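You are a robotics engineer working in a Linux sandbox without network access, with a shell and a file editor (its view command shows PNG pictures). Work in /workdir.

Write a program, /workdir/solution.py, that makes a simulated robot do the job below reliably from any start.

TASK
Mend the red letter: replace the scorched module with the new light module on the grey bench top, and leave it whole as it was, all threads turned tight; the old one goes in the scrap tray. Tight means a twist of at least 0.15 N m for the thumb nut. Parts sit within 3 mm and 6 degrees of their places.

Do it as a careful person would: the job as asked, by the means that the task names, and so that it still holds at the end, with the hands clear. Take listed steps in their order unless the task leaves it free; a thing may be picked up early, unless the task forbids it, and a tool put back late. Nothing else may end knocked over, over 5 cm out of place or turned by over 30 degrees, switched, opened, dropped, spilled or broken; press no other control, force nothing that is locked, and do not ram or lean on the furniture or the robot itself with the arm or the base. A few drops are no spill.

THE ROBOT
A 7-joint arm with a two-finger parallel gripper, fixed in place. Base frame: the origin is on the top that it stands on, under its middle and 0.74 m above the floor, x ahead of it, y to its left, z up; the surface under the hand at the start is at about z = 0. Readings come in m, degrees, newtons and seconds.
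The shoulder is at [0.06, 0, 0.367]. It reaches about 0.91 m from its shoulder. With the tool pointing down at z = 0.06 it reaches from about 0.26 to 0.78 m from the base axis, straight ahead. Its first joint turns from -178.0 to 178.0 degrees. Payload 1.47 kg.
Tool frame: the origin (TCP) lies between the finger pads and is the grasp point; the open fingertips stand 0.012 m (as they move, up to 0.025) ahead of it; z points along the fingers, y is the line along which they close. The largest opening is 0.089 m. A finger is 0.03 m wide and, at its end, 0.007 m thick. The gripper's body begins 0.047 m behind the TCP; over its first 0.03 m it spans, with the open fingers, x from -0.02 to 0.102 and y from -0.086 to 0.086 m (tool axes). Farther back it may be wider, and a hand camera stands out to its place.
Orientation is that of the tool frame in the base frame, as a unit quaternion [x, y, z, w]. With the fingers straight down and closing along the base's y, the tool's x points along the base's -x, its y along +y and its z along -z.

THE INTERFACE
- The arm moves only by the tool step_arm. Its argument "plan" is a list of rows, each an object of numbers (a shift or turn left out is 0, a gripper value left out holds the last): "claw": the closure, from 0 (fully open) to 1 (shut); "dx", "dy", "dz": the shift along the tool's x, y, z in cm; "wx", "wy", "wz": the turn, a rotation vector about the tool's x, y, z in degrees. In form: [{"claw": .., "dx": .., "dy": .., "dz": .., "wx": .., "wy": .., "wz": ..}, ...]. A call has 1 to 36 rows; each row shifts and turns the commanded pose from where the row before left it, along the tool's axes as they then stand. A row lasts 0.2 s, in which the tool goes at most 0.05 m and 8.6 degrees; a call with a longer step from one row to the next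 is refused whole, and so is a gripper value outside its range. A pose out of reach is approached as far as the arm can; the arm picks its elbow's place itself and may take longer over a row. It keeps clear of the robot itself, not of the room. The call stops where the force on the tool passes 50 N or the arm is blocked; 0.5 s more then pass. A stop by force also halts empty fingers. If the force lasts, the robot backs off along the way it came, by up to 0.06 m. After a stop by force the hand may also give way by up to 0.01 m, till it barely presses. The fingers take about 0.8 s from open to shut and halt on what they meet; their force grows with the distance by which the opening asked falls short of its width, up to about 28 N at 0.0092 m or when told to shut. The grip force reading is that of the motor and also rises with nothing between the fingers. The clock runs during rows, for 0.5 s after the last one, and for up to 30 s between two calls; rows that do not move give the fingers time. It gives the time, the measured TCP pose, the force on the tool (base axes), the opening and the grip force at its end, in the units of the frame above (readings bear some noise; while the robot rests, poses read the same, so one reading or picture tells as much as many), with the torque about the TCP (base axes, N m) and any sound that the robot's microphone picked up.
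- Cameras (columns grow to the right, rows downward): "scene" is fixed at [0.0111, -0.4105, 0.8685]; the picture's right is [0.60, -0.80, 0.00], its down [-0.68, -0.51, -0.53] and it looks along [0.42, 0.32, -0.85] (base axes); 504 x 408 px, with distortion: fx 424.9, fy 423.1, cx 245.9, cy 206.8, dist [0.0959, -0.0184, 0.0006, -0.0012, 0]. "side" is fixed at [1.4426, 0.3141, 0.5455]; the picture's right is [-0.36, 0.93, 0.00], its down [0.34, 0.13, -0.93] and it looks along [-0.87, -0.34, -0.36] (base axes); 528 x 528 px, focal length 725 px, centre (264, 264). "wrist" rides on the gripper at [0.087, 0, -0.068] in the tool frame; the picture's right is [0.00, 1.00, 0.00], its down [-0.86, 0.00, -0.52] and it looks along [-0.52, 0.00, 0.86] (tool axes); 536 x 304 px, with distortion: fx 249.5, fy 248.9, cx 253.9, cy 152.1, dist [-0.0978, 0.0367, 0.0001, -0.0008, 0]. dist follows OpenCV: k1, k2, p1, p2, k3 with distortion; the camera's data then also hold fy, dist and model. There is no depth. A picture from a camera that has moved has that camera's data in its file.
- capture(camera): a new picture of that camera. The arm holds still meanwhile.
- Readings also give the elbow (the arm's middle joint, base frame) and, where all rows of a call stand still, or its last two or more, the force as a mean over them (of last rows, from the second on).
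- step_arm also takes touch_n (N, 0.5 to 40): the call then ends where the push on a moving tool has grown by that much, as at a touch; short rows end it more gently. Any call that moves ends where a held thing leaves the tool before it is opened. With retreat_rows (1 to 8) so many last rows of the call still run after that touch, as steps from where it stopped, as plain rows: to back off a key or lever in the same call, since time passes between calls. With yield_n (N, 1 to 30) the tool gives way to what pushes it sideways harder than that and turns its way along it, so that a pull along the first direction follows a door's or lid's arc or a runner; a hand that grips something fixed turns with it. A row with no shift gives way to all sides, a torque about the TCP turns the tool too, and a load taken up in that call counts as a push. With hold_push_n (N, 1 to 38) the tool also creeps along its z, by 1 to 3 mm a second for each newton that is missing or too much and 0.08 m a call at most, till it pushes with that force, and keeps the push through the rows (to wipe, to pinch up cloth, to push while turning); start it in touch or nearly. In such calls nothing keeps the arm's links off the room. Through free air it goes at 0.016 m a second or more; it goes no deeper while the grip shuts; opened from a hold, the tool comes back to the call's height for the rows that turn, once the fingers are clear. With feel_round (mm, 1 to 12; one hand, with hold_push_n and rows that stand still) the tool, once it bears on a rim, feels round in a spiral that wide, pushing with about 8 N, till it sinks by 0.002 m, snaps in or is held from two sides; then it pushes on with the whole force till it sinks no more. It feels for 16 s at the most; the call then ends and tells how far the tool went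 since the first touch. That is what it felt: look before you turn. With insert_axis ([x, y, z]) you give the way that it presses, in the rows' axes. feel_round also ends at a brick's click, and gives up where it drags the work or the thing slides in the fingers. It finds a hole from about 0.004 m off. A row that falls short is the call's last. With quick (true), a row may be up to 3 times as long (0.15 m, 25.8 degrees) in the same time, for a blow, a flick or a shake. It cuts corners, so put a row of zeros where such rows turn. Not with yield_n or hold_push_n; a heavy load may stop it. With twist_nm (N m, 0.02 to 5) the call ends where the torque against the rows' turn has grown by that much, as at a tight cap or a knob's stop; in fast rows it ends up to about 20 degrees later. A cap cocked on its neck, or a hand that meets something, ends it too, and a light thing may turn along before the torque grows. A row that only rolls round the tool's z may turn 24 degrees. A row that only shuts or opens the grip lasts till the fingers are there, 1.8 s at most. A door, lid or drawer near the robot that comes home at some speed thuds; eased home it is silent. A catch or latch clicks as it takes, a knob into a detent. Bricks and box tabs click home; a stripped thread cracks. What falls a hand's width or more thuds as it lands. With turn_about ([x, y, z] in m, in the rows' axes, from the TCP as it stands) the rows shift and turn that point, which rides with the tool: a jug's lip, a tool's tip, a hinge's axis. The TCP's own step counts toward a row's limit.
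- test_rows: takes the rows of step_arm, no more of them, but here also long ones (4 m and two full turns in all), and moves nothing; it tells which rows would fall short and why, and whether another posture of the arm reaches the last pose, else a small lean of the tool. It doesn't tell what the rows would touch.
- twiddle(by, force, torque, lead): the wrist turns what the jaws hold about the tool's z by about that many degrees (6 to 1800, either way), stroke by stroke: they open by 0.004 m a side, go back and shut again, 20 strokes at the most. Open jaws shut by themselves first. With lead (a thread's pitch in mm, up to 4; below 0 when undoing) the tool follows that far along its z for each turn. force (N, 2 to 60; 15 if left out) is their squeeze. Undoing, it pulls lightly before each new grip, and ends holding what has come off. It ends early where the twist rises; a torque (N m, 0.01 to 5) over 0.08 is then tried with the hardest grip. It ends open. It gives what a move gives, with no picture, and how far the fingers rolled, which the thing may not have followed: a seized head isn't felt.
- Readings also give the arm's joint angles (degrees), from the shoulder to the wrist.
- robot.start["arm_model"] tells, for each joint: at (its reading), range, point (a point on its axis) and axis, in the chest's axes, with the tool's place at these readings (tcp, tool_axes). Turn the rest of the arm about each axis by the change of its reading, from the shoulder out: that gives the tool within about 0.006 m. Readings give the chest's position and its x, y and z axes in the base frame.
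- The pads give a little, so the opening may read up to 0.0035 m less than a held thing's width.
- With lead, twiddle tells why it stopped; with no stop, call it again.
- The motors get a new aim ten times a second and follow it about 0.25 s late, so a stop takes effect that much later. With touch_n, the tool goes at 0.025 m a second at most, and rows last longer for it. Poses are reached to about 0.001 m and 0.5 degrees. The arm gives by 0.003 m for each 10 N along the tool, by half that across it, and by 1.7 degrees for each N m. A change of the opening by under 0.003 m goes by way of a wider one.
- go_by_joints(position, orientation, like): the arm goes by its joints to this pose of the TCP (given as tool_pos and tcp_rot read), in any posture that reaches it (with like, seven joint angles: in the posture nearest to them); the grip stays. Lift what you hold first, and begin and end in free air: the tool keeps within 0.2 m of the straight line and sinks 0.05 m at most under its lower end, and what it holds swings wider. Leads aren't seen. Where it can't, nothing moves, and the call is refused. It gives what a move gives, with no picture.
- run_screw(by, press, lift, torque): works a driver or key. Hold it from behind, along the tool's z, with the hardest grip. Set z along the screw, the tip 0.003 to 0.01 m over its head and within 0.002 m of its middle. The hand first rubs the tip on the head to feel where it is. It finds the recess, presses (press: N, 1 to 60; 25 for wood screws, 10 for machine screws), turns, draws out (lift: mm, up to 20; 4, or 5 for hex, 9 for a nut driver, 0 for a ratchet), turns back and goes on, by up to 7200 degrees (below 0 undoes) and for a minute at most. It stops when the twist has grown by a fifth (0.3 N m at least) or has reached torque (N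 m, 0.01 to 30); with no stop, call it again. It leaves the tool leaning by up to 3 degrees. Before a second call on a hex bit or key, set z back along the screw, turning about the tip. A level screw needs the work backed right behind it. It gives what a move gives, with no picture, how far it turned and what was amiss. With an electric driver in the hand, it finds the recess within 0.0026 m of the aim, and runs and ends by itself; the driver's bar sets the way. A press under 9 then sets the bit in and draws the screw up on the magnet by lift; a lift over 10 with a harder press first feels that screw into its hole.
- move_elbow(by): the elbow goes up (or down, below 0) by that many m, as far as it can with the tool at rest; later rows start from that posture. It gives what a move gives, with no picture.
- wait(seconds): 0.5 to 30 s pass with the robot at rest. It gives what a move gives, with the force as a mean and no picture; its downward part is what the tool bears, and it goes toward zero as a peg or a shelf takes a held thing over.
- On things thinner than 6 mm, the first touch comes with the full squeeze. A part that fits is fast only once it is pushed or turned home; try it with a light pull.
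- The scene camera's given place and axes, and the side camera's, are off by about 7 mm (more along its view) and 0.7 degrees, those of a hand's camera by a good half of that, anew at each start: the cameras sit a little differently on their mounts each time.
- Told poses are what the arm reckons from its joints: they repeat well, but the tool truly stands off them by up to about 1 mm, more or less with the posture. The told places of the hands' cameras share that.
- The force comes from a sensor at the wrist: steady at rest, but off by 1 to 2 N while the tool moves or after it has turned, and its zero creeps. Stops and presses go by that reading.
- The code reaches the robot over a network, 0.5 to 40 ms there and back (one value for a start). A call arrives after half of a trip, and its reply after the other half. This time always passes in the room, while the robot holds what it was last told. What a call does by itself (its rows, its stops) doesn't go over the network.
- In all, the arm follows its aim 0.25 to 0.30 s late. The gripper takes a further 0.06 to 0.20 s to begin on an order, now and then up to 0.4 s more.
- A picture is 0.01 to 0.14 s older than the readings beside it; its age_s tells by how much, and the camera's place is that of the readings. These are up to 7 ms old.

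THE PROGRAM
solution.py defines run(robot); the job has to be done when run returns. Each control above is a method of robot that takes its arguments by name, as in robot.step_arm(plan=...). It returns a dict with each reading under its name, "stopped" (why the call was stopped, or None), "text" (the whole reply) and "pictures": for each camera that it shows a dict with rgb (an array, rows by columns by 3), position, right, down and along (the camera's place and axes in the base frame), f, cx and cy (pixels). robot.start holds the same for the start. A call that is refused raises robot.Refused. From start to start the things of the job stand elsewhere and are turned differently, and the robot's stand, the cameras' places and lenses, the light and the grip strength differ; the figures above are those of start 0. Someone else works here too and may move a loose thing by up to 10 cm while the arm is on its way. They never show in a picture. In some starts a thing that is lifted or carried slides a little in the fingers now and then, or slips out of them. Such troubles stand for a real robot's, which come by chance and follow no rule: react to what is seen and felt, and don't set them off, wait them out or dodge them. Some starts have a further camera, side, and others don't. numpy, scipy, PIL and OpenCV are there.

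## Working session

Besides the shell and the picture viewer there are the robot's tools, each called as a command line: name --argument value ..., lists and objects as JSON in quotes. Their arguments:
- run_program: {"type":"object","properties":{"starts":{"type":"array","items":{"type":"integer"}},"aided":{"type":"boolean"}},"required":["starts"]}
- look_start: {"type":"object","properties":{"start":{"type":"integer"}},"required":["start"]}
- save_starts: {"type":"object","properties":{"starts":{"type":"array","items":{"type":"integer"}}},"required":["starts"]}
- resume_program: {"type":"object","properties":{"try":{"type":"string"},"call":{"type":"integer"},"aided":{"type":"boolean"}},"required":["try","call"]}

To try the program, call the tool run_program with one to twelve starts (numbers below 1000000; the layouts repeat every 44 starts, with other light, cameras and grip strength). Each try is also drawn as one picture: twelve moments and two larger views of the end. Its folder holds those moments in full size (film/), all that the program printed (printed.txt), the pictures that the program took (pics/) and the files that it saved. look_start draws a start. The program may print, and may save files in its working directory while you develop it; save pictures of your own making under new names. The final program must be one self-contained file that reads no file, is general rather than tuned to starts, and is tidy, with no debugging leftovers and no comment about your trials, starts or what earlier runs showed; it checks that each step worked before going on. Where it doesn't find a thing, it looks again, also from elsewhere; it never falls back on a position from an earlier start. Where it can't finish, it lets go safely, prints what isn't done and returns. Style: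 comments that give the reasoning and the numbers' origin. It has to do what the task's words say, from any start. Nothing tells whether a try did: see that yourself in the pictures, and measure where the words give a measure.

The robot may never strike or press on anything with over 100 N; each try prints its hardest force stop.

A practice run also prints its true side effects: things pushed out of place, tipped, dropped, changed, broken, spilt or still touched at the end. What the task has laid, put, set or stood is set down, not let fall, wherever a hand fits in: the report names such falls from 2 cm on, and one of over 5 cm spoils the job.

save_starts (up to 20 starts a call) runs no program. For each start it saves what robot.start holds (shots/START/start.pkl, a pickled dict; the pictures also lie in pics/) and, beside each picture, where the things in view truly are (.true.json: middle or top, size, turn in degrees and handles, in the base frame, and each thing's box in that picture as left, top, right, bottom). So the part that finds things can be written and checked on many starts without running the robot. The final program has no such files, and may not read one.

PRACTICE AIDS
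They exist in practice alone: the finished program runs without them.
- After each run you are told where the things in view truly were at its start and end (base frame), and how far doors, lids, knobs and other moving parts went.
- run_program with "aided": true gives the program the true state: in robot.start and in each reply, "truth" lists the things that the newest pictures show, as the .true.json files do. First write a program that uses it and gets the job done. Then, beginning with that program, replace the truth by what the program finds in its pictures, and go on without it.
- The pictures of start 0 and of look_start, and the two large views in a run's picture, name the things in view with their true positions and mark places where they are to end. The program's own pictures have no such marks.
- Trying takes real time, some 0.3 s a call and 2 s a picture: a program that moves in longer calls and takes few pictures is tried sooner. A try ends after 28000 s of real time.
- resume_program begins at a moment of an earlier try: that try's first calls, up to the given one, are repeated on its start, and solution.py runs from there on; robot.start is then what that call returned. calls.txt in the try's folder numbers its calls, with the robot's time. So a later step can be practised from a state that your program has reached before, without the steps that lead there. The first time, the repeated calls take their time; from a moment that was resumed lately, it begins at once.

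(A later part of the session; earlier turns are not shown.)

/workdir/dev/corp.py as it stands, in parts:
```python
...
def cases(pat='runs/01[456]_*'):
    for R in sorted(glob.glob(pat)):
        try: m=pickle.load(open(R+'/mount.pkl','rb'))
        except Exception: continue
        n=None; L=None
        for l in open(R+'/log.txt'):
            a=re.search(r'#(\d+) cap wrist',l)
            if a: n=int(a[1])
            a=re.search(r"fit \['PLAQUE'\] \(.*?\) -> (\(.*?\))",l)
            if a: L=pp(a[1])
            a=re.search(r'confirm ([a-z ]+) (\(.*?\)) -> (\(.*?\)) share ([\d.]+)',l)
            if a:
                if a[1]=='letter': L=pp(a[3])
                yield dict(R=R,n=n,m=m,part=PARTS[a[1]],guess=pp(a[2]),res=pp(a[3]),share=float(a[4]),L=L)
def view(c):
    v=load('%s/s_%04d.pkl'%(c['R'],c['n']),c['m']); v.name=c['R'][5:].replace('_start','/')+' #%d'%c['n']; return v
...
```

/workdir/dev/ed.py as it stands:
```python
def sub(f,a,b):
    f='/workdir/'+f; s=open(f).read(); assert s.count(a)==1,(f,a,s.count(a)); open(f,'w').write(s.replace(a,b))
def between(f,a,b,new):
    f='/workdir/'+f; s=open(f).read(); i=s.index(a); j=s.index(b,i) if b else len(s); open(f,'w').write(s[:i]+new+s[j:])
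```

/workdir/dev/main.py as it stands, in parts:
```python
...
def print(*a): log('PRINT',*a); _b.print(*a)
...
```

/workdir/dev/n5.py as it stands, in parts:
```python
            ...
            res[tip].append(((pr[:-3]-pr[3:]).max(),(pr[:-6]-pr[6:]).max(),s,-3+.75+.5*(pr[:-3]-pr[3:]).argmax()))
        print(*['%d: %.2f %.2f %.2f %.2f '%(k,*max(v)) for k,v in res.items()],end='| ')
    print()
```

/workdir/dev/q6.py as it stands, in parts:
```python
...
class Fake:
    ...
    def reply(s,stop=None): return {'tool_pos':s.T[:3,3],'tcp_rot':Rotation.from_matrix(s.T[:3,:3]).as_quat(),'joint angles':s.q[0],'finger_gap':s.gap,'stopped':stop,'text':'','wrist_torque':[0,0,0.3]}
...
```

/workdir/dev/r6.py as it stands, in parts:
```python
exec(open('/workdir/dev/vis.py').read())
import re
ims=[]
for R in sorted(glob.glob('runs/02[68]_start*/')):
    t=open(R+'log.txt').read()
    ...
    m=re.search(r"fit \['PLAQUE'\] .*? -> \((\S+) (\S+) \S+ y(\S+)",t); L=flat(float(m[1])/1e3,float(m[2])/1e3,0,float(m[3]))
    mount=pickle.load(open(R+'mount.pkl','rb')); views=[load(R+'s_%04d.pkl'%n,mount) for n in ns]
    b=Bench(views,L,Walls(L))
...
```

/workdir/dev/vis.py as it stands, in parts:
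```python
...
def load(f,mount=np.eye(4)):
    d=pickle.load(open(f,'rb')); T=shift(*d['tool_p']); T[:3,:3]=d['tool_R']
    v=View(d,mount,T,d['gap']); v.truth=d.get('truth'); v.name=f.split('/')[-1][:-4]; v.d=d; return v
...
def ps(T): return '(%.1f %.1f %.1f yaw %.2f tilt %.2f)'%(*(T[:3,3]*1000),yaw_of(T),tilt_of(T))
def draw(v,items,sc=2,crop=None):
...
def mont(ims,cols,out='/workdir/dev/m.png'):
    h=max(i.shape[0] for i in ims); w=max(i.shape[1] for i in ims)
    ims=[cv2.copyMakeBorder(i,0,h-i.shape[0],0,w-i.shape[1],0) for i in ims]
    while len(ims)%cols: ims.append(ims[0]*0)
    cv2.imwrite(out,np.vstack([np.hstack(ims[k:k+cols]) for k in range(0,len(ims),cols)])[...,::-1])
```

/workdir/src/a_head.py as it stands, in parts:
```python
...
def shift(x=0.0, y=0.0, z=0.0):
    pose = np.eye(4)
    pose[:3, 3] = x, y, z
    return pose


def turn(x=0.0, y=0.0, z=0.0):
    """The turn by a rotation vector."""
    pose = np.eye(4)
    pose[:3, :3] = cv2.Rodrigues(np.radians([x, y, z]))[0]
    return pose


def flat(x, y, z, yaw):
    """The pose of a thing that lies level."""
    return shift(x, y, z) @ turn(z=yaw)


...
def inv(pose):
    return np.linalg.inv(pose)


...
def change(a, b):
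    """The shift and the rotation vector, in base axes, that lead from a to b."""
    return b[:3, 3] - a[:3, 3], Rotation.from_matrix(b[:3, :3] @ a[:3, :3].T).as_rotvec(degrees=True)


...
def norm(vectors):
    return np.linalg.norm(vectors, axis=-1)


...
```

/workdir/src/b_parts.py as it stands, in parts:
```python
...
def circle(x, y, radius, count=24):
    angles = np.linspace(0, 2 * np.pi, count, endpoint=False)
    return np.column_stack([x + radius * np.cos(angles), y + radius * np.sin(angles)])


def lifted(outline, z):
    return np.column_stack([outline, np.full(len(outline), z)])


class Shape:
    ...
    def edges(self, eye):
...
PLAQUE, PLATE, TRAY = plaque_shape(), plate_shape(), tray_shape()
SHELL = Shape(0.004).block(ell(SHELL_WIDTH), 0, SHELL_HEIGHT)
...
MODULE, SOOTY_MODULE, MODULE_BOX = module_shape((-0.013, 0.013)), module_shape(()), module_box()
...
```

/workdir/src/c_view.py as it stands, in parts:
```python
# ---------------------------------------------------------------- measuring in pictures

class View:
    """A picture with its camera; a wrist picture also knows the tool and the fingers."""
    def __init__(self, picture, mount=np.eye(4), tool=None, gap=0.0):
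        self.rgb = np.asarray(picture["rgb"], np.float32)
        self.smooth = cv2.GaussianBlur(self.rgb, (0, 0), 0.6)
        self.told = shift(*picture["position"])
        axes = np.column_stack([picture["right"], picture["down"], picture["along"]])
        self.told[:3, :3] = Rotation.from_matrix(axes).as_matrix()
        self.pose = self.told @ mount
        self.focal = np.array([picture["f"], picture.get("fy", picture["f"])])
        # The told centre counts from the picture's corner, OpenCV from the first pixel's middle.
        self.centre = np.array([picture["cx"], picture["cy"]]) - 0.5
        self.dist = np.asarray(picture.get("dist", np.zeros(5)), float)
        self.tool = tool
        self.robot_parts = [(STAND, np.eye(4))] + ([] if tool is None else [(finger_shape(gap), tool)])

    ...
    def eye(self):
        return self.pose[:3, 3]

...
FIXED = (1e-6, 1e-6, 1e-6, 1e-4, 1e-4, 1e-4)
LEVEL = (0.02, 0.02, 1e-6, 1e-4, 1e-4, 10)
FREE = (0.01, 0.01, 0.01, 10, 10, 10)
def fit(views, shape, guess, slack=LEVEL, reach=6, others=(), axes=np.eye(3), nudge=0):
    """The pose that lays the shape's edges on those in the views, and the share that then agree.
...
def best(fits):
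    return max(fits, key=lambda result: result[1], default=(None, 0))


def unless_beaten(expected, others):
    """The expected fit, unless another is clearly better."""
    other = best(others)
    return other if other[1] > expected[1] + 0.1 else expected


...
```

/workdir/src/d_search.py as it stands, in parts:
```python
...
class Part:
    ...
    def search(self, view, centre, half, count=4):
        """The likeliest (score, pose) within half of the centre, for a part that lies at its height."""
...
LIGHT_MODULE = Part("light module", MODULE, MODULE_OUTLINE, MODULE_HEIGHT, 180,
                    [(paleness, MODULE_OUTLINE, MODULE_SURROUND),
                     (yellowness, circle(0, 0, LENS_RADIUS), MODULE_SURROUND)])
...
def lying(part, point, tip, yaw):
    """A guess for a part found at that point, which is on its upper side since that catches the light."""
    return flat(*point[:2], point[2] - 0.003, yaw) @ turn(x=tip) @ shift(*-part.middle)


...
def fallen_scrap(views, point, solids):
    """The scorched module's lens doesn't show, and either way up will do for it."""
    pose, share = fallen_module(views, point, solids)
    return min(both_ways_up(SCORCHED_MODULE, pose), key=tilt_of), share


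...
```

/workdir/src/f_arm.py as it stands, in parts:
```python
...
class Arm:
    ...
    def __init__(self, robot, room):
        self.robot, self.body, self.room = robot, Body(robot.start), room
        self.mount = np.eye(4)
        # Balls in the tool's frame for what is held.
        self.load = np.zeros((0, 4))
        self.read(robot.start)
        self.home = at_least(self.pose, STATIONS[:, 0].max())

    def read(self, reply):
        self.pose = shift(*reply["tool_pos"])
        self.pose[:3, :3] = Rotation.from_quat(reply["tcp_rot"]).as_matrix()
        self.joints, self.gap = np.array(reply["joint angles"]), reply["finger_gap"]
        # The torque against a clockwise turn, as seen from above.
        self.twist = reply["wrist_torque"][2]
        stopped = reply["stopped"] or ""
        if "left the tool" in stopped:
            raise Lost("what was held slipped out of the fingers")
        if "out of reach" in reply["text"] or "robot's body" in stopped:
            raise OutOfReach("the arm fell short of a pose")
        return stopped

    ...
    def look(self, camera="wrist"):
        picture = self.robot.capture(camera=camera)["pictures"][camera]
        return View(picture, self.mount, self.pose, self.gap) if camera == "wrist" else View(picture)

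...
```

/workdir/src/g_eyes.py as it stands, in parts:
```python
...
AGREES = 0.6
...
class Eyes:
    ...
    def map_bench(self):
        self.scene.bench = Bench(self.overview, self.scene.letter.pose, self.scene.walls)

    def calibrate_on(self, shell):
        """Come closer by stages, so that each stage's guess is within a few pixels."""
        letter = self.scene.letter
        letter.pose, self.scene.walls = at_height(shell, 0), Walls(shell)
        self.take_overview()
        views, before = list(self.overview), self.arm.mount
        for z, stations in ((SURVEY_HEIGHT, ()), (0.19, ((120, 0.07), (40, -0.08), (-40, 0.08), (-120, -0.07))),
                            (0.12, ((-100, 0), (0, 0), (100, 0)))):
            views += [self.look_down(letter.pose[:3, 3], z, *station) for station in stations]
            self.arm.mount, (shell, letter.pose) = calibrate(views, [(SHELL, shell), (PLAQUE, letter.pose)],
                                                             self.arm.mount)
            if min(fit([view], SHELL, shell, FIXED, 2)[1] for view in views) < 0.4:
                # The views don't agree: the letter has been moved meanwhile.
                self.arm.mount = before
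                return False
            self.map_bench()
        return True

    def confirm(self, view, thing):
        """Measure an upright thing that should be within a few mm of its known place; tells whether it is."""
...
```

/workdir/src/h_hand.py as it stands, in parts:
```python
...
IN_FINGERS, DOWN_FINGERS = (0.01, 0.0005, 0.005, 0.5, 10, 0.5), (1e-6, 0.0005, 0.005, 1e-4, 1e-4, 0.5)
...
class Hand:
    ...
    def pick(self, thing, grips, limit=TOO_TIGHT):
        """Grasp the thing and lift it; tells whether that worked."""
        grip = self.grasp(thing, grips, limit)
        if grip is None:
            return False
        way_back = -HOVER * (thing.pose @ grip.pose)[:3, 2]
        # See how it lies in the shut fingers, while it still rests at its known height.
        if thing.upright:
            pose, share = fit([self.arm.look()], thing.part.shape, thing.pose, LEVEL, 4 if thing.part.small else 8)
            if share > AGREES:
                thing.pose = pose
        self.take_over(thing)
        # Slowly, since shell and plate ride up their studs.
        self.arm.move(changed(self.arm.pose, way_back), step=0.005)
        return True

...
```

```bash
cd /workdir; sed -n '/^def blobs/,$p' src/d_search.py; cat > dev/r7.py <<'E'
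exec(open('/workdir/dev/vis.py').read())
R='runs/030_start366/'; mount=pickle.load(open(R+'mount.pkl','rb')); ims=[]
import re
t=open(R+'log.txt').read().split('\n')
for ln in (551,616):
    i=max(k for k in range(ln) if "fit ['SHELL']" in t[k]); m=re.search(r"-> \((\S+) (\S+) (\S+) y(\S+)",t[i]); P=flat(*[float(m[k])/1e3 for k in (1,2,3)],float(m[4])); print(t[i])
    cap=lambda j:load(R+'s_%04d.pkl'%int(re.search(r'#(\d+)',[x for x in t[:j] if 'cap wrist' in x][-1])[1]),mount)
    v0,v=cap(i),cap(ln); G=v.tool@inv(v0.tool)@P
    print('fixed',fit([v],SHELL,G,FIXED,2)[1])
    for reach in (2,3,4):
      for z in (0,0.003,0.006):
        p,s=fit([v],SHELL,v.tool@shift(z=z)@inv(v0.tool)@P,IN_FINGERS,reach,axes=v.tool[:3,:3]); print(reach,z,'%.2f'%s,change(G,p)[0]*1e3,change(G,p)[1])
    ims+=[draw(v,[(SHELL,G)],sc=1.5),draw(v0,[(SHELL,P)],sc=1.5)]
mont(ims,2)
E
python dev/r7.py
```

```text
def blobs(views, measure, centre, half, solids):
    """Places that have the colour from every side and aren't part of a known solid; the largest first."""
    points = np.stack([level_grid(centre, half, 0.0025, z) for z in np.arange(-0.02, 0.1, 0.004)])
    coloured = []
    for view in views:
        pixels = np.float32(view.project(points)).reshape(len(points), -1, 2)
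        coloured.append(cv2.remap(np.float32(measure(view.smooth)), pixels, None, cv2.INTER_LINEAR) > 0.5)
    coloured = np.reshape(coloured, (len(views), *points.shape[:-1]))
    inside = coloured.sum(0) >= 2
    # A view has no say on a point that it can't see, unless the point is buried from all of them.
    framed, clear = (np.array([view.shows(points[inside], others) for view in views]) for others in ((), solids))
    inside[inside] = (coloured[:, inside] | ~np.where(clear.any(0), clear, framed)).all(0)
    labels, count = ndimage.label(inside)
    sizes = np.bincount(labels.ravel())
    middles = [points[labels == k].mean(0) for k in sorted(range(1, count + 1), key=lambda k: -sizes[k])[:20]
               if sizes[k] > 12]
    # Over the shell the plaque has only its studs, on which a nut may sit.
    return [middle for middle in middles if all(shape.distance(pose, middle) > 0.0035 for shape, pose in solids
                                                if shape is not PLAQUE or middle[2] < SHELL_TOP)]


def lying(part, point, tip, yaw):
    """A guess for a part found at that point, which is on its upper side since that catches the light."""
    return flat(*point[:2], point[2] - 0.003, yaw) @ turn(x=tip) @ shift(*-part.middle)


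def both_ways_up(part, pose):
    return pose, pose @ shift(*part.middle) @ turn(x=180) @ shift(*-part.middle)


def fallen_module(views, point, solids):
    """How a module lies at a point, and the share of its edges that agree."""
    def lens_shown(pose):
        lens = apply(pose, [(0, 0, MODULE_HEIGHT + LENS_RADIUS / 2)])
        return sum(yellowness(view.colours(view.project(lens)))[0] - 0.3 for view in views
                   if view.shows(lens, [*solids, (MODULE_BOX, pose)])[0])

    pose, share = best(fit(views, MODULE_BOX, lying(LIGHT_MODULE, point, tip, yaw), FREE, 10, solids)
                       for tip in (0, 45, 90, 135) for yaw in range(0, 180, 30))
    return max(both_ways_up(LIGHT_MODULE, pose), key=lens_shown), share


def fallen_scrap(views, point, solids):
    """The scorched module's lens doesn't show, and either way up will do for it."""
    pose, share = fallen_module(views, point, solids)
    return min(both_ways_up(SCORCHED_MODULE, pose), key=tilt_of), share


def draw_nut(pose, eyes, rays, grown=0.0):
    """Which rays meet a nut at that pose, and which of these it mirrors upwards."""
    # The knurls and the blur make it look 0.8 mm smaller all round.
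    radius, half = NUT_WIDTH / 2 - 0.0008 + grown, NUT_HEIGHT / 2 - 0.0008 + grown
    start, way = apply(inv(pose), eyes) - THUMB_NUT.middle, rays @ pose[:3, :3] + 1e-12
    a, b, c = np.sum(way[:, :2] ** 2, 1), np.sum(start[:, :2] * way[:, :2], 1), np.sum(start[:, :2] ** 2, 1)
    # Each ray is within the side for one stretch, and between the ends for another.
    across, along = np.sqrt(np.maximum(b * b - a * (c - radius ** 2), 0)) / a, half / np.abs(way[:, 2])
    side, end = -b / a - across, -start[:, 2] / way[:, 2] - along
    met = np.maximum(side, end) < np.minimum(side + 2 * across, end + 2 * along)
    normals = np.where((side > end)[:, None], (start + side[:, None] * way) * (1, 1, 0) / radius, (0, 0, 1))
    mirrored = way - 2 * normals * np.sum(normals * way, 1)[:, None]
    return met, met & (mirrored @ pose[2, :3] > 0)


def fallen_nut(views, point, solids):
    """How a nut lies at a point, on an end or on its side, and how well the colours there agree with that.

    Its edges are lost among its reflections, but all of it is brassy, and yellow where it mirrors the room.
    """
    def likeness(pose):
        met, lit = draw_nut(pose, eyes, rays)
        return np.sum(brass[met] - 0.5) + np.sum(yellow[lit] - 0.5) + 0.3 * np.sum(yellow[met & ~lit])

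    def refined(tip, yaw):
        def posed(x):
            return lying(THUMB_NUT, point + 0.004 * x[:3], tip, yaw + 25 * x[3])

        options = {"initial_simplex": np.vstack([np.eye(4), np.full(4, -0.5)]), "maxfev": 100}
        pose = posed(optimize.minimize(lambda x: -likeness(posed(x)), np.zeros(4), (), "Nelder-Mead", options=options).x)
        # Its middle is 4.5 mm higher on its side than on an end, which settles doubtful cases.
        afloat = abs(distance_from(solids, apply(pose, THUMB_NUT.corners)).min())
        return pose, likeness(pose) * (1 - 20 * min(afloat, 0.005))

    def bore_shown(pose):
        # Over the open end the brightness varies by more than 20 %, over the closed one by less than 5 %.
        end = apply(pose, lifted(np.vstack([circle(0, 0, radius, 8) for radius in (0.001, 0.003, 0.005)]), 0))
        facing = [view for view in views if view.shows(end, solids).all()
                  and (end[0] - view.eye) @ pose[:3, 2] > 0.25 * norm(end[0] - view.eye)]
        return sum(np.log(view.colours(view.project(end)).sum(-1) + 30).std() - 0.12 for view in facing)

    eyes, rays, colours = (np.vstack(parts) for parts in zip(*(view.rays_round(point, 0.024, solids) for view in views)))
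    brass, yellow = brassiness(colours), yellowness(colours)
    pose, _ = best([refined(0, 0), *(refined(90, yaw) for yaw in (0, 45, 90, 135))])
    met, lit = draw_nut(pose, eyes, rays)
    beside = draw_nut(pose, eyes, rays, 0.006)[0] & ~draw_nut(pose, eyes, rays, 0.002)[0]
    if min(lit.sum(), beside.sum()) < 100:
        return pose, 0
    share = min(brass[met].mean(), yellow[lit].mean()) - yellow[beside].mean()
    return max(both_ways_up(THUMB_NUT, pose), key=bore_shown), share


# The colours that give a fallen part away, and how its pose is then found.
SIGNS = {LIGHT_MODULE: ((yellowness, paleness), fallen_module),
         SCORCHED_MODULE: ((brownness, darkness), fallen_scrap),
         THUMB_NUT: ((yellowness,), fallen_nut)}


811    fit ['SHELL'] (507.6 -137.3 0.0 y-179.8 t0.0) -> (508.0 -138.3 0.0 y-179.9 t0.0) 0.60
fixed 0.6941176470588235
2 0 0.75 [-0.04 -0.45  1.93] [-1.17  0.06  0.08]
2 0.003 0.67 [-0.02 -0.72 -1.31] [-0.98 -0.16  0.11]
2 0.006 0.56 [ 0.2  -1.   -3.72] [-1.93  0.02  0.1 ]
3 0 0.72 [-0.11 -0.44  2.09] [-1.14  0.18  0.09]
3 0.003 0.68 [-0.03 -0.72 -1.29] [-0.99 -0.16  0.11]
3 0.006 0.53 [ 0.13 -0.99 -3.53] [-1.93  0.05  0.1 ]
4 0 0.73 [-0.04 -0.45  2.  ] [-1.21  0.08  0.08]
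4 0.003 0.69 [-0.12 -0.72 -1.32] [-0.97 -0.18  0.11]
4 0.006 0.52 [-0.02 -0.96 -3.18] [-1.83 -0.04  0.13]
878    fit ['SHELL'] (7.0 -417.5 0.0 y60.0 t0.0) -> (6.6 -418.1 0.0 y60.0 t0.0) 0.99
fixed 0.5487804878048781
2 0 0.79 [-0.18 -0.03  0.63] [0.27 0.15 0.25]
2 0.003 0.43 [ 0.22 -0.29 -2.49] [-0.45  0.17  0.3 ]
2 0.006 0.46 [ 0.09 -0.54 -6.38] [-0.75  0.22  0.29]
3 0 0.66 [-0.07 -0.03  0.3 ] [ 0.29 -0.08  0.21]
3 0.003 0.43 [ 0.25 -0.29 -2.6 ] [-0.42  0.11  0.31]
3 0.006 0.42 [ 0.09 -0.44 -4.9 ] [-0.76  0.05  0.28]
4 0 0.75 [-0.37 -0.    1.42] [ 0.06 -0.16  0.29]
4 0.003 0.41 [ 0.29 -0.3  -2.46] [-0.44  0.16  0.32]
4 0.006 0.45 [ 0.1  -0.55 -6.45] [-0.72  0.19  0.28]
```

View /workdir/dev/m.png

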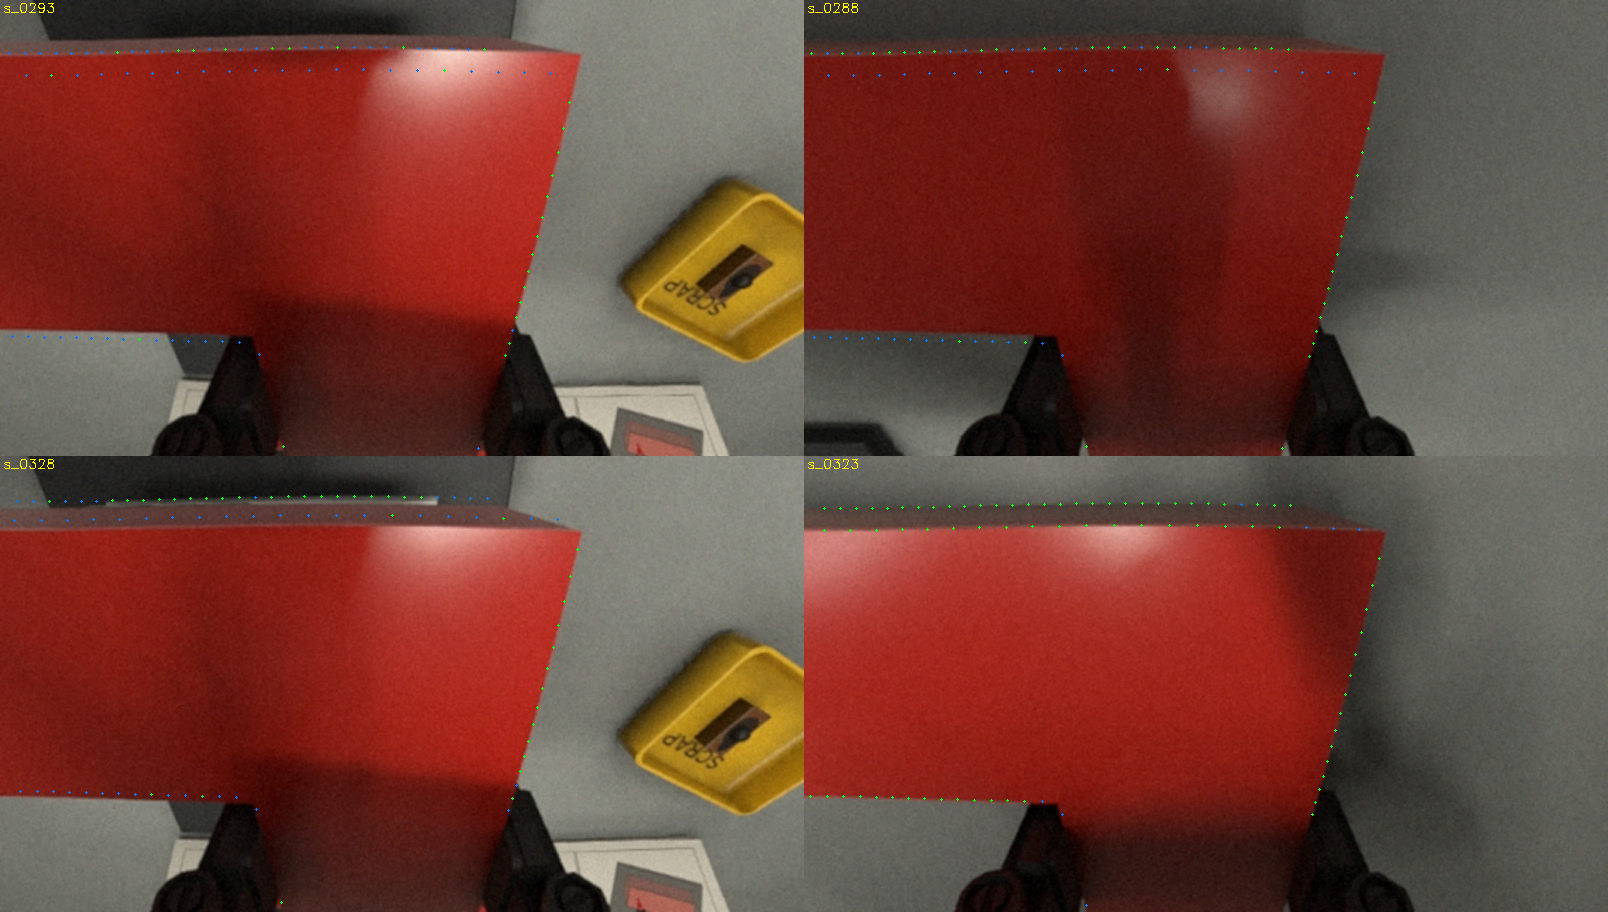

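```bash
cd /workdir; cat > dev/r8.py <<'E'
exec(open('/workdir/dev/vis.py').read())
import re
A={0:[],1:[]}
for R in sorted(glob.glob('runs/030_start*/')):
    t=open(R+'log.txt').read(); C=None
    for f in sorted(glob.glob(R+'s_*.pkl')):
        v=load(f)
        if v.d['cam']!='wrist': continue
        c=inv(v.tool)@v.told
        if C is None: C=c
        T=v.told@inv(C); s,r=change(v.tool,T); n=int(v.name[2:])
        claw=bool(re.search(r'#%d step n=1 '%(n-1),t)); A[claw].append((norm(s)*1e3,norm(r)))
        if '366' in R and n in (288,293,323,328): print(n,s*1e3,r)
print(v.d['position'],v.d['right'],v.d.get('age_s'),list(v.d))
for k in A: print(k,len(A[k]),np.percentile(A[k],(50,75,90,97,100),axis=0).T)
E
python dev/r8.py; sed -n 596,606p runs/030_start366/log.txt | cut -c1-150
```

```text
288 [ 0.13 -0.06 -0.26] [-0.1  -0.17  0.06]
293 [ 0.07 -0.01 -0.04] [-0.07 -0.06  0.04]
323 [ 0.82 -1.15 -0.12] [-0.21  0.07  0.03]
328 [ 0.68 -0.11 -0.02] [-0.14 -0.09  0.04]
[ 0.33 -0.18  0.24] [ 0.94 -0.35 -0.  ] 0.119 ['position', 'right', 'down', 'along', 'f', 'cx', 'cy', 'fy', 'dist', 'model', 'age_s', 'rgb', 'truth', 'tool_p', 'tool_R', 'gap', 'cam']
0 842 [[0.78 1.07 1.33 1.54 1.84]
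 [0.14 0.18 0.21 0.26 0.32]]
1 118 [[0.75 1.06 1.33 1.54 1.74]
 [0.13 0.18 0.23 0.27 0.28]]
866    plan_rows n6 cost 0.11 worst 0.00 opt 0 0.1s
868 #316 step n=13 t553 (2.5 -469.4 72.7 y-30.1 t0.2) F [-0.5, -0.32, -0.01] T [0.03, -0.05, 0.01] g70.6/0 q [-84, 29, -12, 127, 13, 25, -76] 
869 #317 test_rows {'n': 2} {}
870 #318 cap wrist
870    confirm red shell (7.2 -417.6 0.0 y60.0 t0.0) -> (7.0 -417.5 0.0 y60.0 t0.0) share 1.00 
871 #319 step n=3 t554 (2.9 -471.0 69.2 y-30.1 t0.2) F [-0.36, -0.17, -0.39] T [0.02, -0.05, 0.0] g70.6/0 q [-84, 30, -11, 126, 14, 25, -76] 
873 #320 step touch_n=4 n=9 t557 (2.9 -470.8 33.9 y-30.1 t0.3) F [0.2, 0.1, 0.5] T [-0.02, 0.04, 0.01] g70.6/0 q [-86, 35, -9, 125, 16, 20, -78] 
873 >> shut_on
875 #321 step n=1 t558 (2.8 -470.8 32.7 y-30.3 t0.3) F [0.16, 0.33, 0.36] T [-0.04, -0.09, 0.0] g56.2/17 q [-87, 36, -9, 125, 16, 20, -78] 
877 #322 step n=1 t560 (3.0 -470.6 32.7 y-30.1 t0.3) F [-0.07, -0.05, 0.44] T [-0.05, 0.01, 0.01] g56.2/28 q [-87, 36, -9, 125, 16, 20, -78] 
878 #323 cap wrist
```

```bash
cd /workdir; cat > dev/r8.py <<'E'
exec(open('/workdir/dev/vis.py').read())
import re
A={0:[],1:[]}
for i in (0,5,292):
    st=pickle.load(open('shots/%d/start.pkl'%i,'rb')); T=shift(*st['tool_pos']); T[:3,:3]=Rotation.from_quat(st['tcp_rot']).as_matrix(); C=inv(T)@View(st['pictures']['wrist']).told; print(C[:3,3]*1e3,change(np.eye(4),C)[1])
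for R in sorted(glob.glob('runs/030_start*/')):
    t=open(R+'log.txt').read(); cs=[]
    for f in sorted(glob.glob(R+'s_*.pkl')):
        v=load(f)
        if v.d['cam']!='wrist': continue
        cs.append((inv(v.tool)@v.told)[:3,3]*1e3)
        T=v.told@inv(C); s,r=change(v.tool,T); n=int(v.name[2:])
        claw=bool(re.search(r'#%d step n=1 '%(n-1),t)); A[claw].append((norm(s)*1e3,norm(r)))
        if '366' in R and n in (288,293,323,328): print(n,s*1e3,r)
    print(R,np.median(cs,0),np.std(cs,0))
print(list(v.d['position']),list(v.d['right']))
for k in A: print(k,len(A[k]),np.percentile(A[k],(50,75,90,97,100),axis=0).T)
E
python dev/r8.py
```

```text
[ 87.4  -0.3 -67.5] [-24.28 -24.41  87.56]
[ 86.2   -0.83 -67.5 ] [-24.52 -24.4   87.62]
[ 86.1   0.4 -66.8] [-24.41 -24.33  87.62]
runs/030_start292/ [ 86.38  -0.05 -66.78] [0.42 0.37 0.16]
runs/030_start352/ [ 86.55  -0.16 -67.55] [0.31 0.49 0.18]
runs/030_start355/ [ 86.74   0.13 -67.47] [0.52 0.38 0.17]
runs/030_start357/ [ 86.51  -0.19 -67.52] [0.4  0.46 0.17]
runs/030_start359/ [ 86.69   0.42 -67.47] [0.49 0.57 0.17]
runs/030_start360/ [ 86.93  -0.02 -67.5 ] [0.53 0.43 0.17]
runs/030_start362/ [ 86.71   0.41 -67.46] [0.41 0.53 0.18]
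runs/030_start363/ [ 86.3   -0.14 -67.61] [0.39 0.32 0.18]
runs/030_start364/ [ 86.77   0.09 -67.57] [0.38 0.4  0.16]
288 [-0.36 -0.39  0.63] [-0.14  0.02  0.08]
293 [-0.41 -0.34  0.86] [-0.12  0.14  0.06]
323 [ 0.78 -0.55  0.77] [-0.02  0.    0.05]
328 [ 0.19 -0.44  0.87] [-0.18  0.11  0.06]
runs/030_start366/ [ 86.37   0.3  -67.47] [0.51 0.44 0.16]
runs/030_start367/ [ 86.57   0.24 -67.56] [0.29 0.47 0.18]
runs/030_start368/ [ 86.5   -0.34 -67.5 ] [0.36 0.6  0.13]
[np.float64(0.3312), np.float64(-0.1826), np.float64(0.2377)] [np.float64(0.9364), np.float64(-0.351), np.float64(-0.0032)]
0 842 [[1.15 1.36 1.5  1.64 1.88]
 [0.13 0.16 0.2  0.22 0.27]]
1 118 [[1.22 1.36 1.52 1.65 1.9 ]
 [0.12 0.16 0.18 0.21 0.24]]
```

```bash
cd /workdir; cat > dev/r9.py <<'E'
exec(open('/workdir/dev/vis.py').read())
for R in sorted(glob.glob('runs/030_start*/')):
    M=[];y=[];rr=[];P=[]
    for f in sorted(glob.glob(R+'s_*.pkl')):
        v=load(f)
        if v.d['cam']!='wrist': continue
        M.append(np.hstack([v.tool[:3,:3],np.eye(3)])); y.append((v.told[:3,3]-v.tool[:3,3])*1e3); rr.append(inv(v.tool)@v.told); P.append(v)
    M=np.vstack(M);y=np.concatenate(y); x=np.linalg.lstsq(M,y,rcond=None)[0]; e=(y-M@x).reshape(-1,3)
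    w=np.concatenate([change(v.tool@rr[0],v.told)[1] for v in P]); xw=np.linalg.lstsq(M,w,rcond=None)[0]
    print(R[-4:],x,e.std(0),np.abs(e).max(0),'rot',xw[3:],(w-M@xw).reshape(-1,3).std(0))
E
python dev/r9.py
```

```text
292/ [ 86.1   -0.   -67.24  -0.04   0.54  -0.45] [0.15 0.17 0.16] [0.36 0.57 0.42] rot [ 0.06  0.06 -0.07] [0.04 0.04 0.04]
352/ [ 86.56  -0.02 -67.89   0.52   0.09  -0.33] [0.16 0.19 0.17] [0.4  0.65 0.6 ] rot [0.09 0.   0.02] [0.04 0.05 0.04]
355/ [ 86.57   0.02 -62.47   0.25   0.56   5.01] [0.15 0.17 0.17] [0.39 0.5  0.41] rot [ 0.04 -0.04 -0.12] [0.04 0.04 0.05]
357/ [ 86.57  -0.01 -61.88  -0.55  -0.14   5.64] [0.16 0.17 0.17] [0.53 0.54 0.39] rot [-0.05  0.02 -0.02] [0.04 0.04 0.04]
359/ [ 86.55  -0.04 -67.86  -0.02   0.75  -0.41] [0.16 0.16 0.17] [0.45 0.43 0.52] rot [-0.03 -0.06  0.04] [0.05 0.04 0.04]
360/ [ 86.51   0.01 -71.81  -0.68   0.06  -4.32] [0.14 0.17 0.16] [0.34 0.45 0.39] rot [-0.04 -0.03  0.69] [0.05 0.04 0.05]
362/ [ 86.58  -0.01 -59.36   0.67   0.05   8.09] [0.16 0.15 0.18] [0.51 0.37 0.45] rot [ 0.1   0.02 -0.85] [0.05 0.05 0.05]
363/ [ 86.54  -0.03 -67.86  -0.32  -0.32  -0.29] [0.19 0.16 0.18] [0.48 0.5  0.53] rot [-0.03 -0.01  0.01] [0.05 0.04 0.05]
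364/ [ 86.58  -0.   -64.14   0.31   0.4    3.42] [0.15 0.15 0.16] [0.37 0.53 0.35] rot [-0.05  0.03  0.09] [0.05 0.04 0.04]
366/ [ 86.54   0.02 -66.03   0.35  -0.55   1.45] [0.17 0.17 0.17] [0.47 0.57 0.47] rot [-0.1   0.03  0.08] [0.05 0.05 0.04]
367/ [ 86.58  -0.03 -62.69   0.41   0.32   4.85] [0.16 0.15 0.18] [0.47 0.4  0.45] rot [ 0.04  0.07 -1.27] [0.04 0.04 0.04]
368/ [ 86.53   0.02 -61.97  -0.67  -0.04   5.52] [0.17 0.15 0.13] [0.55 0.36 0.3 ] rot [ 0.01  0.03 -0.61] [0.04 0.04 0.05]
```

```bash
cd /workdir; python - <<'E'
exec(open('/workdir/dev/ed.py').read())
s=open('src/c_view.py').read().rstrip('\n')+'''


def reading_error(views):
    """The steady level shift from the tool's readings to the wrist camera's told places, some 0.6 mm.

    It stays as it is when the wrist rolls, while the camera's own offset turns along.
    """
    rows = np.vstack([np.hstack([np.eye(3, 2), view.tool[:3, :3]]) for view in views])
    return np.linalg.lstsq(rows, np.concatenate([change(view.tool, view.told)[0] for view in views]), rcond=None)[0][:2]


'''
open('src/c_view.py','w').write(s)
sub('src/f_arm.py','''        self.mount = np.eye(4)
''','''        # Corrections for the wrist camera's told place, and for the tool's readings.
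        self.mount, self.correction = np.eye(4), np.eye(4)
''')
sub('src/f_arm.py','''self.pose = shift(*reply["tool_pos"])''','''self.pose = self.correction @ shift(*reply["tool_pos"])''')
sub('src/g_eyes.py','''            self.map_bench()
        return True
''','''            self.map_bench()
        self.arm.correction = shift(*reading_error(views))
        return True
''')
E
grep -h "held re" runs/02[68]_*/log.txt runs/030_*/log.txt | python -c "
import sys,re,numpy as np
A=[]
for l in sys.stdin:
    m=re.search(r'held (\w+) \w+ moved \[(.*?)\] \[(.*?)\] share (\S+)',l); s=np.array(m[2].split(),float); r=np.array(m[3].split(),float); A.append(float(m[4]))
    if abs(s).max()>2 or abs(r[1])>1.5 or float(m[4])<0.8: print(m[1],s,r,m[4])
print(len(A),np.percentile(A,(5,25,50,75)))
"; grep -h -B1 "cap wrist" -A1 runs/02[68]_*/log.txt runs/030_*/log.txt | grep -A2 "step n=1 " | grep "fit \['\(SHELL\|PLATE\)" | awk '{print $3,$NF}' | sort -k2 | head -12 | tr '\n' ' '; grep "confirm red shell" runs/030_start366/log.txt | cut -c1-140
```

```text
reflector [1.4 0.9 5.2] [-0.5 -0.4  0.1] 1.00
reflector [-0.7 -0.6  4.5] [-0.3 -0.2  0. ] 0.99
red [0.1 0.9 5. ] [-0.3  0.5  0.2] 1.00
red [-0.1 -0.6  6.7] [ 0.  -0.3  0.1] 1.00
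reflector [1.5 0.9 2.6] [-0.2 -0.2 -0. ] 1.00
reflector [-0.9 -1.   2.5] [-0.4 -0.2  0.1] 0.97
red [ 4.3 -0.5 13.4] [-0.8  6.7  1.1] 0.83
red [ 0.3  0.  24.9] [-0.5  0.6  0.1] 1.00
red [ 0.7 -0.   8.4] [-0.5  0.2  0.7] 0.82
reflector [-1.3  0.1  3.7] [-0.1 -0.2 -0.1] 1.00
red [-0.8 -0.2  8.5] [-0.4 -2.3  0.4] 0.85
red [ 0.2 -0.1  4.2] [-0.3  0.6  0.1] 0.89
red [-1.5  0.5 -4. ] [-0.1 -4.5 -0.1] 0.89
red [ 4.3 -0.2  3.1] [-0.1  4.   0.1] 1.00
red [-6.6  0.2 -6.2] [-0.2 -7.4 -0.1] 0.91
red [ 5.9 -0.5  5.2] [-0.1  6.4  0.1] 1.00
reflector [ 0.7 -1.2  6.2] [-0.3  0.5  0.1] 0.94
160 [0.8695 0.96   0.99   1.    ]
['PLATE'] 0.54 ['SHELL'] 0.60 ['PLATE'] 0.65 ['PLATE'] 0.69 ['PLATE'] 0.78 ['SHELL'] 0.82 ['PLATE'] 0.84 ['SHELL'] 0.88 ['PLATE'] 0.90 ['SHELL'] 0.90 ['PLATE'] 0.92 ['SHELL'] 0.92 584    confirm red shell (307.0 -317.4 10.0 y-179.7 t0.0) -> (307.3 -317.8 10.0 y-179.6 t0.0) share 0.98 
611    confirm red shell (507.0 -137.4 0.0 y-179.5 t0.0) -> (507.7 -137.5 0.0 y-179.8 t0.0) share 0.96 
646    confirm red shell (507.7 -137.5 0.0 y-179.8 t0.0) -> (507.9 -137.7 0.0 y-179.8 t0.0) share 1.00 
656    confirm red shell (507.9 -137.7 0.0 y-179.8 t0.0) -> (507.6 -137.8 0.0 y-179.8 t0.0) share 0.93 
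805    confirm red shell (507.6 -137.8 0.0 y-179.8 t0.0) -> (507.6 -137.3 0.0 y-179.8 t0.0) share 0.99 
861    confirm red shell (6.8 -417.2 0.0 y60.1 t0.0) -> (7.2 -417.6 0.0 y60.0 t0.0) share 0.85 
870    confirm red shell (7.2 -417.6 0.0 y60.0 t0.0) -> (7.0 -417.5 0.0 y60.0 t0.0) share 1.00 
960    confirm red shell (7.3 -420.2 0.0 y60.2 t0.0) -> (6.4 -420.5 0.0 y60.4 t0.0) share 0.97 
975    confirm red shell (6.4 -420.5 0.0 y60.4 t0.0) -> (6.3 -420.6 0.0 y60.4 t0.0) share 1.00 
1069    confirm red shell (306.3 -321.7 10.0 y179.6 t0.0) -> (306.2 -321.4 10.0 y179.3 t0.0) share 1.00 
1600    confirm red shell (306.3 -324.0 10.0 y179.4 t0.0) -> (306.0 -324.0 10.0 y179.4 t0.0) share 1.00 
```

```bash
cd /workdir; cat > dev/r10.py <<'E'
exec(open('/workdir/dev/vis.py').read())
import re
for R in sorted(glob.glob('runs/02[68]_start*/')+glob.glob('runs/030_start*/'))[int(sys.argv[1])::2]:
    mount=pickle.load(open(R+'mount.pkl','rb')); t=open(R+'log.txt').read().split('\n')
    W=[v for v in (load(f) for f in sorted(glob.glob(R+'s_*.pkl'))[:14]) if v.d['cam']=='wrist']; B=shift(*reading_error(W))
    cap=lambda j:load(R+'s_%04d.pkl'%int(re.search(r'#(\d+)',[x for x in t[:j] if 'cap wrist' in x][-1])[1]),mount)
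    for i,l in enumerate(t):
        m=re.search(r"fit \['(SHELL|PLATE)'\] \((\S+) (\S+) (\S+) y(\S+)",l)
        if not m or 'step n=1 ' not in t[i-2]: continue
        S=globals()[m[1]]; P=flat(*[float(m[k])/1e3 for k in (2,3,4)],float(m[5])); v0=cap(i)
        old=fit([v0],S,P,LEVEL,8); new=old
        if old[1]<0.9: new=unless_beaten(old,(fit([v0],S,P,LEVEL,6,nudge=n) for n in lifted(circle(0,0,0.003,6),0)))
        j=next((k for k in range(i,len(t)) if 'held re' in t[k] or 'left the tool' in t[k]),None)
        if j is None or 'held' not in t[j]: continue
        v=cap(j); tool=B@v.tool; seat=inv(B@v0.tool)@new[0]; G=tool@seat
        def slid(x,z,tip): return fit([v],S,tool@shift(x,0,z+0.02)@turn(y=tip)@shift(z=-0.02)@seat,IN_FINGERS,8 if tip else 4,axes=tool[:3,:3])
        a=best(slid(0,z,0) for z in (0,.003,.006,.009)); b=a
        if a[1]<0.93: b=best(slid(x,z,0) for z in (0,.003,.006,.009) for x in (0,-.002,.002))
        f=lambda r:'%s %.1f %.2f'%(np.round(change(seat,inv(tool)@r[0])[0]*1e3,1),change(seat,inv(tool)@r[0])[1][1],r[1])
        if old[1]<0.9 or a[1]<0.93: print(R[-4:],m[1],'%.2f %.2f'%(old[1],new[1]),np.round(change(P,new[0])[0][:2]*1e3,1),'|',f(a),'|',f(b),'| log',t[j].split('moved')[1].split('(')[0],flush=True)
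E
OMP_NUM_THREADS=1 python dev/r10.py 0 > /tmp/x0 & OMP_NUM_THREADS=1 python dev/r10.py 1; wait; cat /tmp/x0
```

```text
247/ PLATE 0.70 0.81 [ 0.2 -0.1] | [ 0.8  0.2 -0.8] 0.1 0.98 | [ 0.8  0.2 -0.8] 0.1 0.98 | log  [ 1.1  0.4 -0.8] [0.1 0.1 0.1] share 0.97 
258/ PLATE 0.84 0.84 [-0.1 -0.1] | [ 0.3 -0.7 -0.8] -0.1 0.99 | [ 0.3 -0.7 -0.8] -0.1 0.99 | log  [-1.  -0.2 -0.8] [ 0.1 -0.1  0.1] share 0.99 
266/ PLATE 0.53 0.53 [0.1 0. ] | [ 0.2 -0.1 -1.7] -0.0 0.92 | [ 0.2 -0.1 -1.7] -0.0 0.92 | log  [ 1.2  0.2 -1.7] [-0.1 -0.   0.2] share 0.92 
304/ PLATE 1.00 1.00 [0.1 0. ] | [ 0.   0.3 -0.9] -0.0 0.89 | [ 0.   0.3 -0.9] -0.0 0.89 | log  [ 0.1 -0.9 -1.5] [ 0.3 -0.1 -0. ] share 0.92 
336/ PLATE 1.00 1.00 [0.3 0. ] | [ 0.1  0.  -0.2] 0.1 0.93 | [ 0.   0.  -0.2] 0.1 0.93 | log  [-0.3 -0.6 -0.2] [0.  0.1 0.1] share 0.91 
363/ SHELL 0.99 0.99 [-0.1 -0.5] | [-1.  -0.1  8.3] -2.3 0.85 | [-1.  -0.1  8.3] -2.3 0.85 | log  [-0.8 -0.2  8.5] [-0.4 -2.3  0.4] share 0.85 
363/ PLATE 1.00 1.00 [ 0.3 -0.1] | [ 0.3 -0.3 -0.1] -0.1 0.93 | [ 0.3 -0.3 -0.1] -0.1 0.93 | log  [ 0.3  0.3 -0.1] [-0.1 -0.1  0. ] share 0.94 
366/ SHELL 0.60 1.00 [0.6 1.6] | [ 0.2 -0.2 -0.3] 0.1 1.00 | [ 0.2 -0.2 -0.3] 0.1 1.00 | log  [-1.5  0.5 -4. ] [-0.1 -4.5 -0.1] share 0.89 
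224/ PLATE 1.00 1.00 [-0.6  0.1] | [ 0.2 -0.5 -0.4] 0.1 0.92 | [ 1.  -0.5 -1.1] 0.1 0.94 | log  [-0.1 -1.1 -1.1] [ 0.4  0.1 -0. ] share 0.95 
239/ SHELL 0.90 0.90 [-0.3 -0.1] | [ 0.4  0.  -0.2] 0.1 1.00 | [ 0.4  0.  -0.2] 0.1 1.00 | log  [ 0.4  0.  -0.2] [ 0.   0.1 -0.1] share 1.00 
239/ PLATE 0.99 0.99 [-1.3 -0.4] | [ 0.   0.1 -0.4] -0.0 0.93 | [ 0.   0.1 -0.4] -0.0 0.93 | log  [-0.2 -1.3 -0.5] [0.2 0.  0. ] share 0.98 
248/ PLATE 0.99 0.99 [ 0.  -0.2] | [ 0.1 -0.1 -0.2] -0.2 0.89 | [ 0.1 -0.1 -0.2] -0.2 0.89 | log  [ 0.8 -0.6 -0.1] [ 0.1 -0.2  0.1] share 0.89 
283/ SHELL 0.81 0.81 [0.7 0.1] | [ 4.2 -0.5 12.9] 6.0 0.76 | [ 4.2 -0.5 13. ] 6.8 0.78 | log  [ 4.3 -0.5 13.4] [-0.8  6.7  1.1] share 0.83 
283/ PLATE 0.64 0.64 [0.7 0.2] | [ 0.2 -0.3 -0.8] -0.1 1.00 | [ 0.2 -0.3 -0.8] -0.1 1.00 | log  [-0.5 -0.6 -0.8] [ 0.2 -0.1  0. ] share 1.00 
283/ PLATE 0.78 0.78 [0.2 0.3] | [0.  0.  1.2] 0.1 0.98 | [0.  0.  1.2] 0.1 0.98 | log  [0.4 0.5 1.2] [0.  0.1 0.1] share 0.99 
283/ SHELL 0.99 0.99 [0.2 0.1] | [1.  0.2 5. ] 0.0 0.62 | [ 1.3 -0.2 -2.4] -2.0 0.62 | log  [ 0.3  0.  24.9] [-0.5  0.6  0.1] share 1.00 
299/ SHELL 1.00 1.00 [-0.5  0.9] | [ 0.7 -0.   8.4] 0.2 0.82 | [ 0.7 -0.   8.4] 0.2 0.82 | log  [ 0.7 -0.   8.4] [-0.5  0.2  0.7] share 0.82 
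307/ PLATE 0.98 0.98 [0.5 0. ] | [ 0.3 -0.4 -0.4] -0.1 0.91 | [ 0.3 -0.4 -0.4] -0.1 0.92 | log  [-0.8  0.1 -0.4] [ 0.  -0.1  0.1] share 0.92 
292/ PLATE 0.96 0.96 [0.3 0.2] | [ 0.8  0.1 -0.8] 0.2 0.90 | [ 1.4  0.  -1.3] 0.4 0.94 | log  [ 1.6  0.5 -0.8] [0.3 0.1 0. ] share 0.89 
362/ SHELL 0.88 0.88 [ 1.3 -0.2] | [ 0.1 -0.2 -0.2] 0.1 1.00 | [ 0.1 -0.2 -0.2] 0.1 1.00 | log  [ 0.1 -0.2 -0.2] [ 0.1  0.1 -0.1] share 1.00 
362/ PLATE 0.90 0.90 [ 0.8 -0.2] | [-0.2  0.1 -1.1] -0.1 0.99 | [-0.2  0.1 -1.1] -0.1 0.99 | log  [-0.  -1.3 -1.1] [ 0.  -0.1  0. ] share 0.99 
362/ PLATE 0.94 0.94 [0.3 0. ] | [ 0.7 -0.5 -0.8] 0.3 0.91 | [ 0.7 -0.5 -0.8] 0.3 0.91 | log  [ 0.5  0.9 -0.8] [ 0.2  0.3 -0. ] share 0.90 
```

```bash
cd /workdir; python - <<'E'
exec(open('/workdir/dev/ed.py').read())
sub('src/h_hand.py','''        if thing.upright:
            pose, share = fit([self.arm.look()], thing.part.shape, thing.pose, LEVEL, 4 if thing.part.small else 8)
            if share > AGREES:
                thing.pose = pose
''','''        if thing.upright and not thing.part.small:
            self.eyes.confirm(self.arm.look(), thing)
        elif thing.upright:
            # A wider search would catch the fingers' edges.
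            pose, share = fit([self.arm.look()], thing.part.shape, thing.pose, LEVEL, 4)
            if share > AGREES:
                thing.pose = pose
''')
sub('src/d_search.py','''    pose, share = best(fit(views, MODULE_BOX, lying(LIGHT_MODULE, point, tip, yaw), FREE, 10, solids)
                       for tip in (0, 45, 90, 135) for yaw in range(0, 180, 30))
''','''    rough, _ = best(fit(views, MODULE_BOX, lying(LIGHT_MODULE, point, tip, yaw), FREE, 10, solids)
                    for tip in (0, 45, 90, 135) for yaw in range(0, 180, 30))
    # The colour may have shown at one end only.
    pose, share = best(fit(views, MODULE_BOX, rough @ shift(x), FREE, 8, solids) for x in np.linspace(-0.014, 0.014, 5))
''')
E
cat > dev/r11.py <<'E'
exec(open('/workdir/dev/vis.py').read())
import re
R='runs/030_start357/'; mount=pickle.load(open(R+'mount.pkl','rb')); t=open(R+'log.txt').read().split('\n')[441:]
ns=[int(n) for n in re.findall(r'#(\d+) cap','\n'.join(t))][:12]; V=[load(R+'s_%04d.pkl'%n,mount) for n in ns]
so=[(globals()[n],p) for n,p in pickle.load(open(glob.glob(R+'loose*')[0],'rb'))[0]]
for vs,p in ((V[:4],(.253,-.235,.023)),(V[:8],(.251,-.26,.022)),(V[:4]+V[8:],(.253,-.235,.023))):
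    P,s=fallen_scrap(vs,np.array(p),so); print(ps(P),s)
mont([draw(v,[(MODULE_BOX,P,so)],sc=3,crop=300) for v in V[:8]],4)
E
python dev/r11.py
```

```text
(252.6 -233.8 11.9 yaw 0.34 tilt 28.42) 0.5398230088495575
(247.4 -261.6 7.8 yaw 3.46 tilt 26.38) 0.5673575129533679
(252.2 -247.5 12.6 yaw 90.62 tilt 1.19) 0.8616822429906542
```

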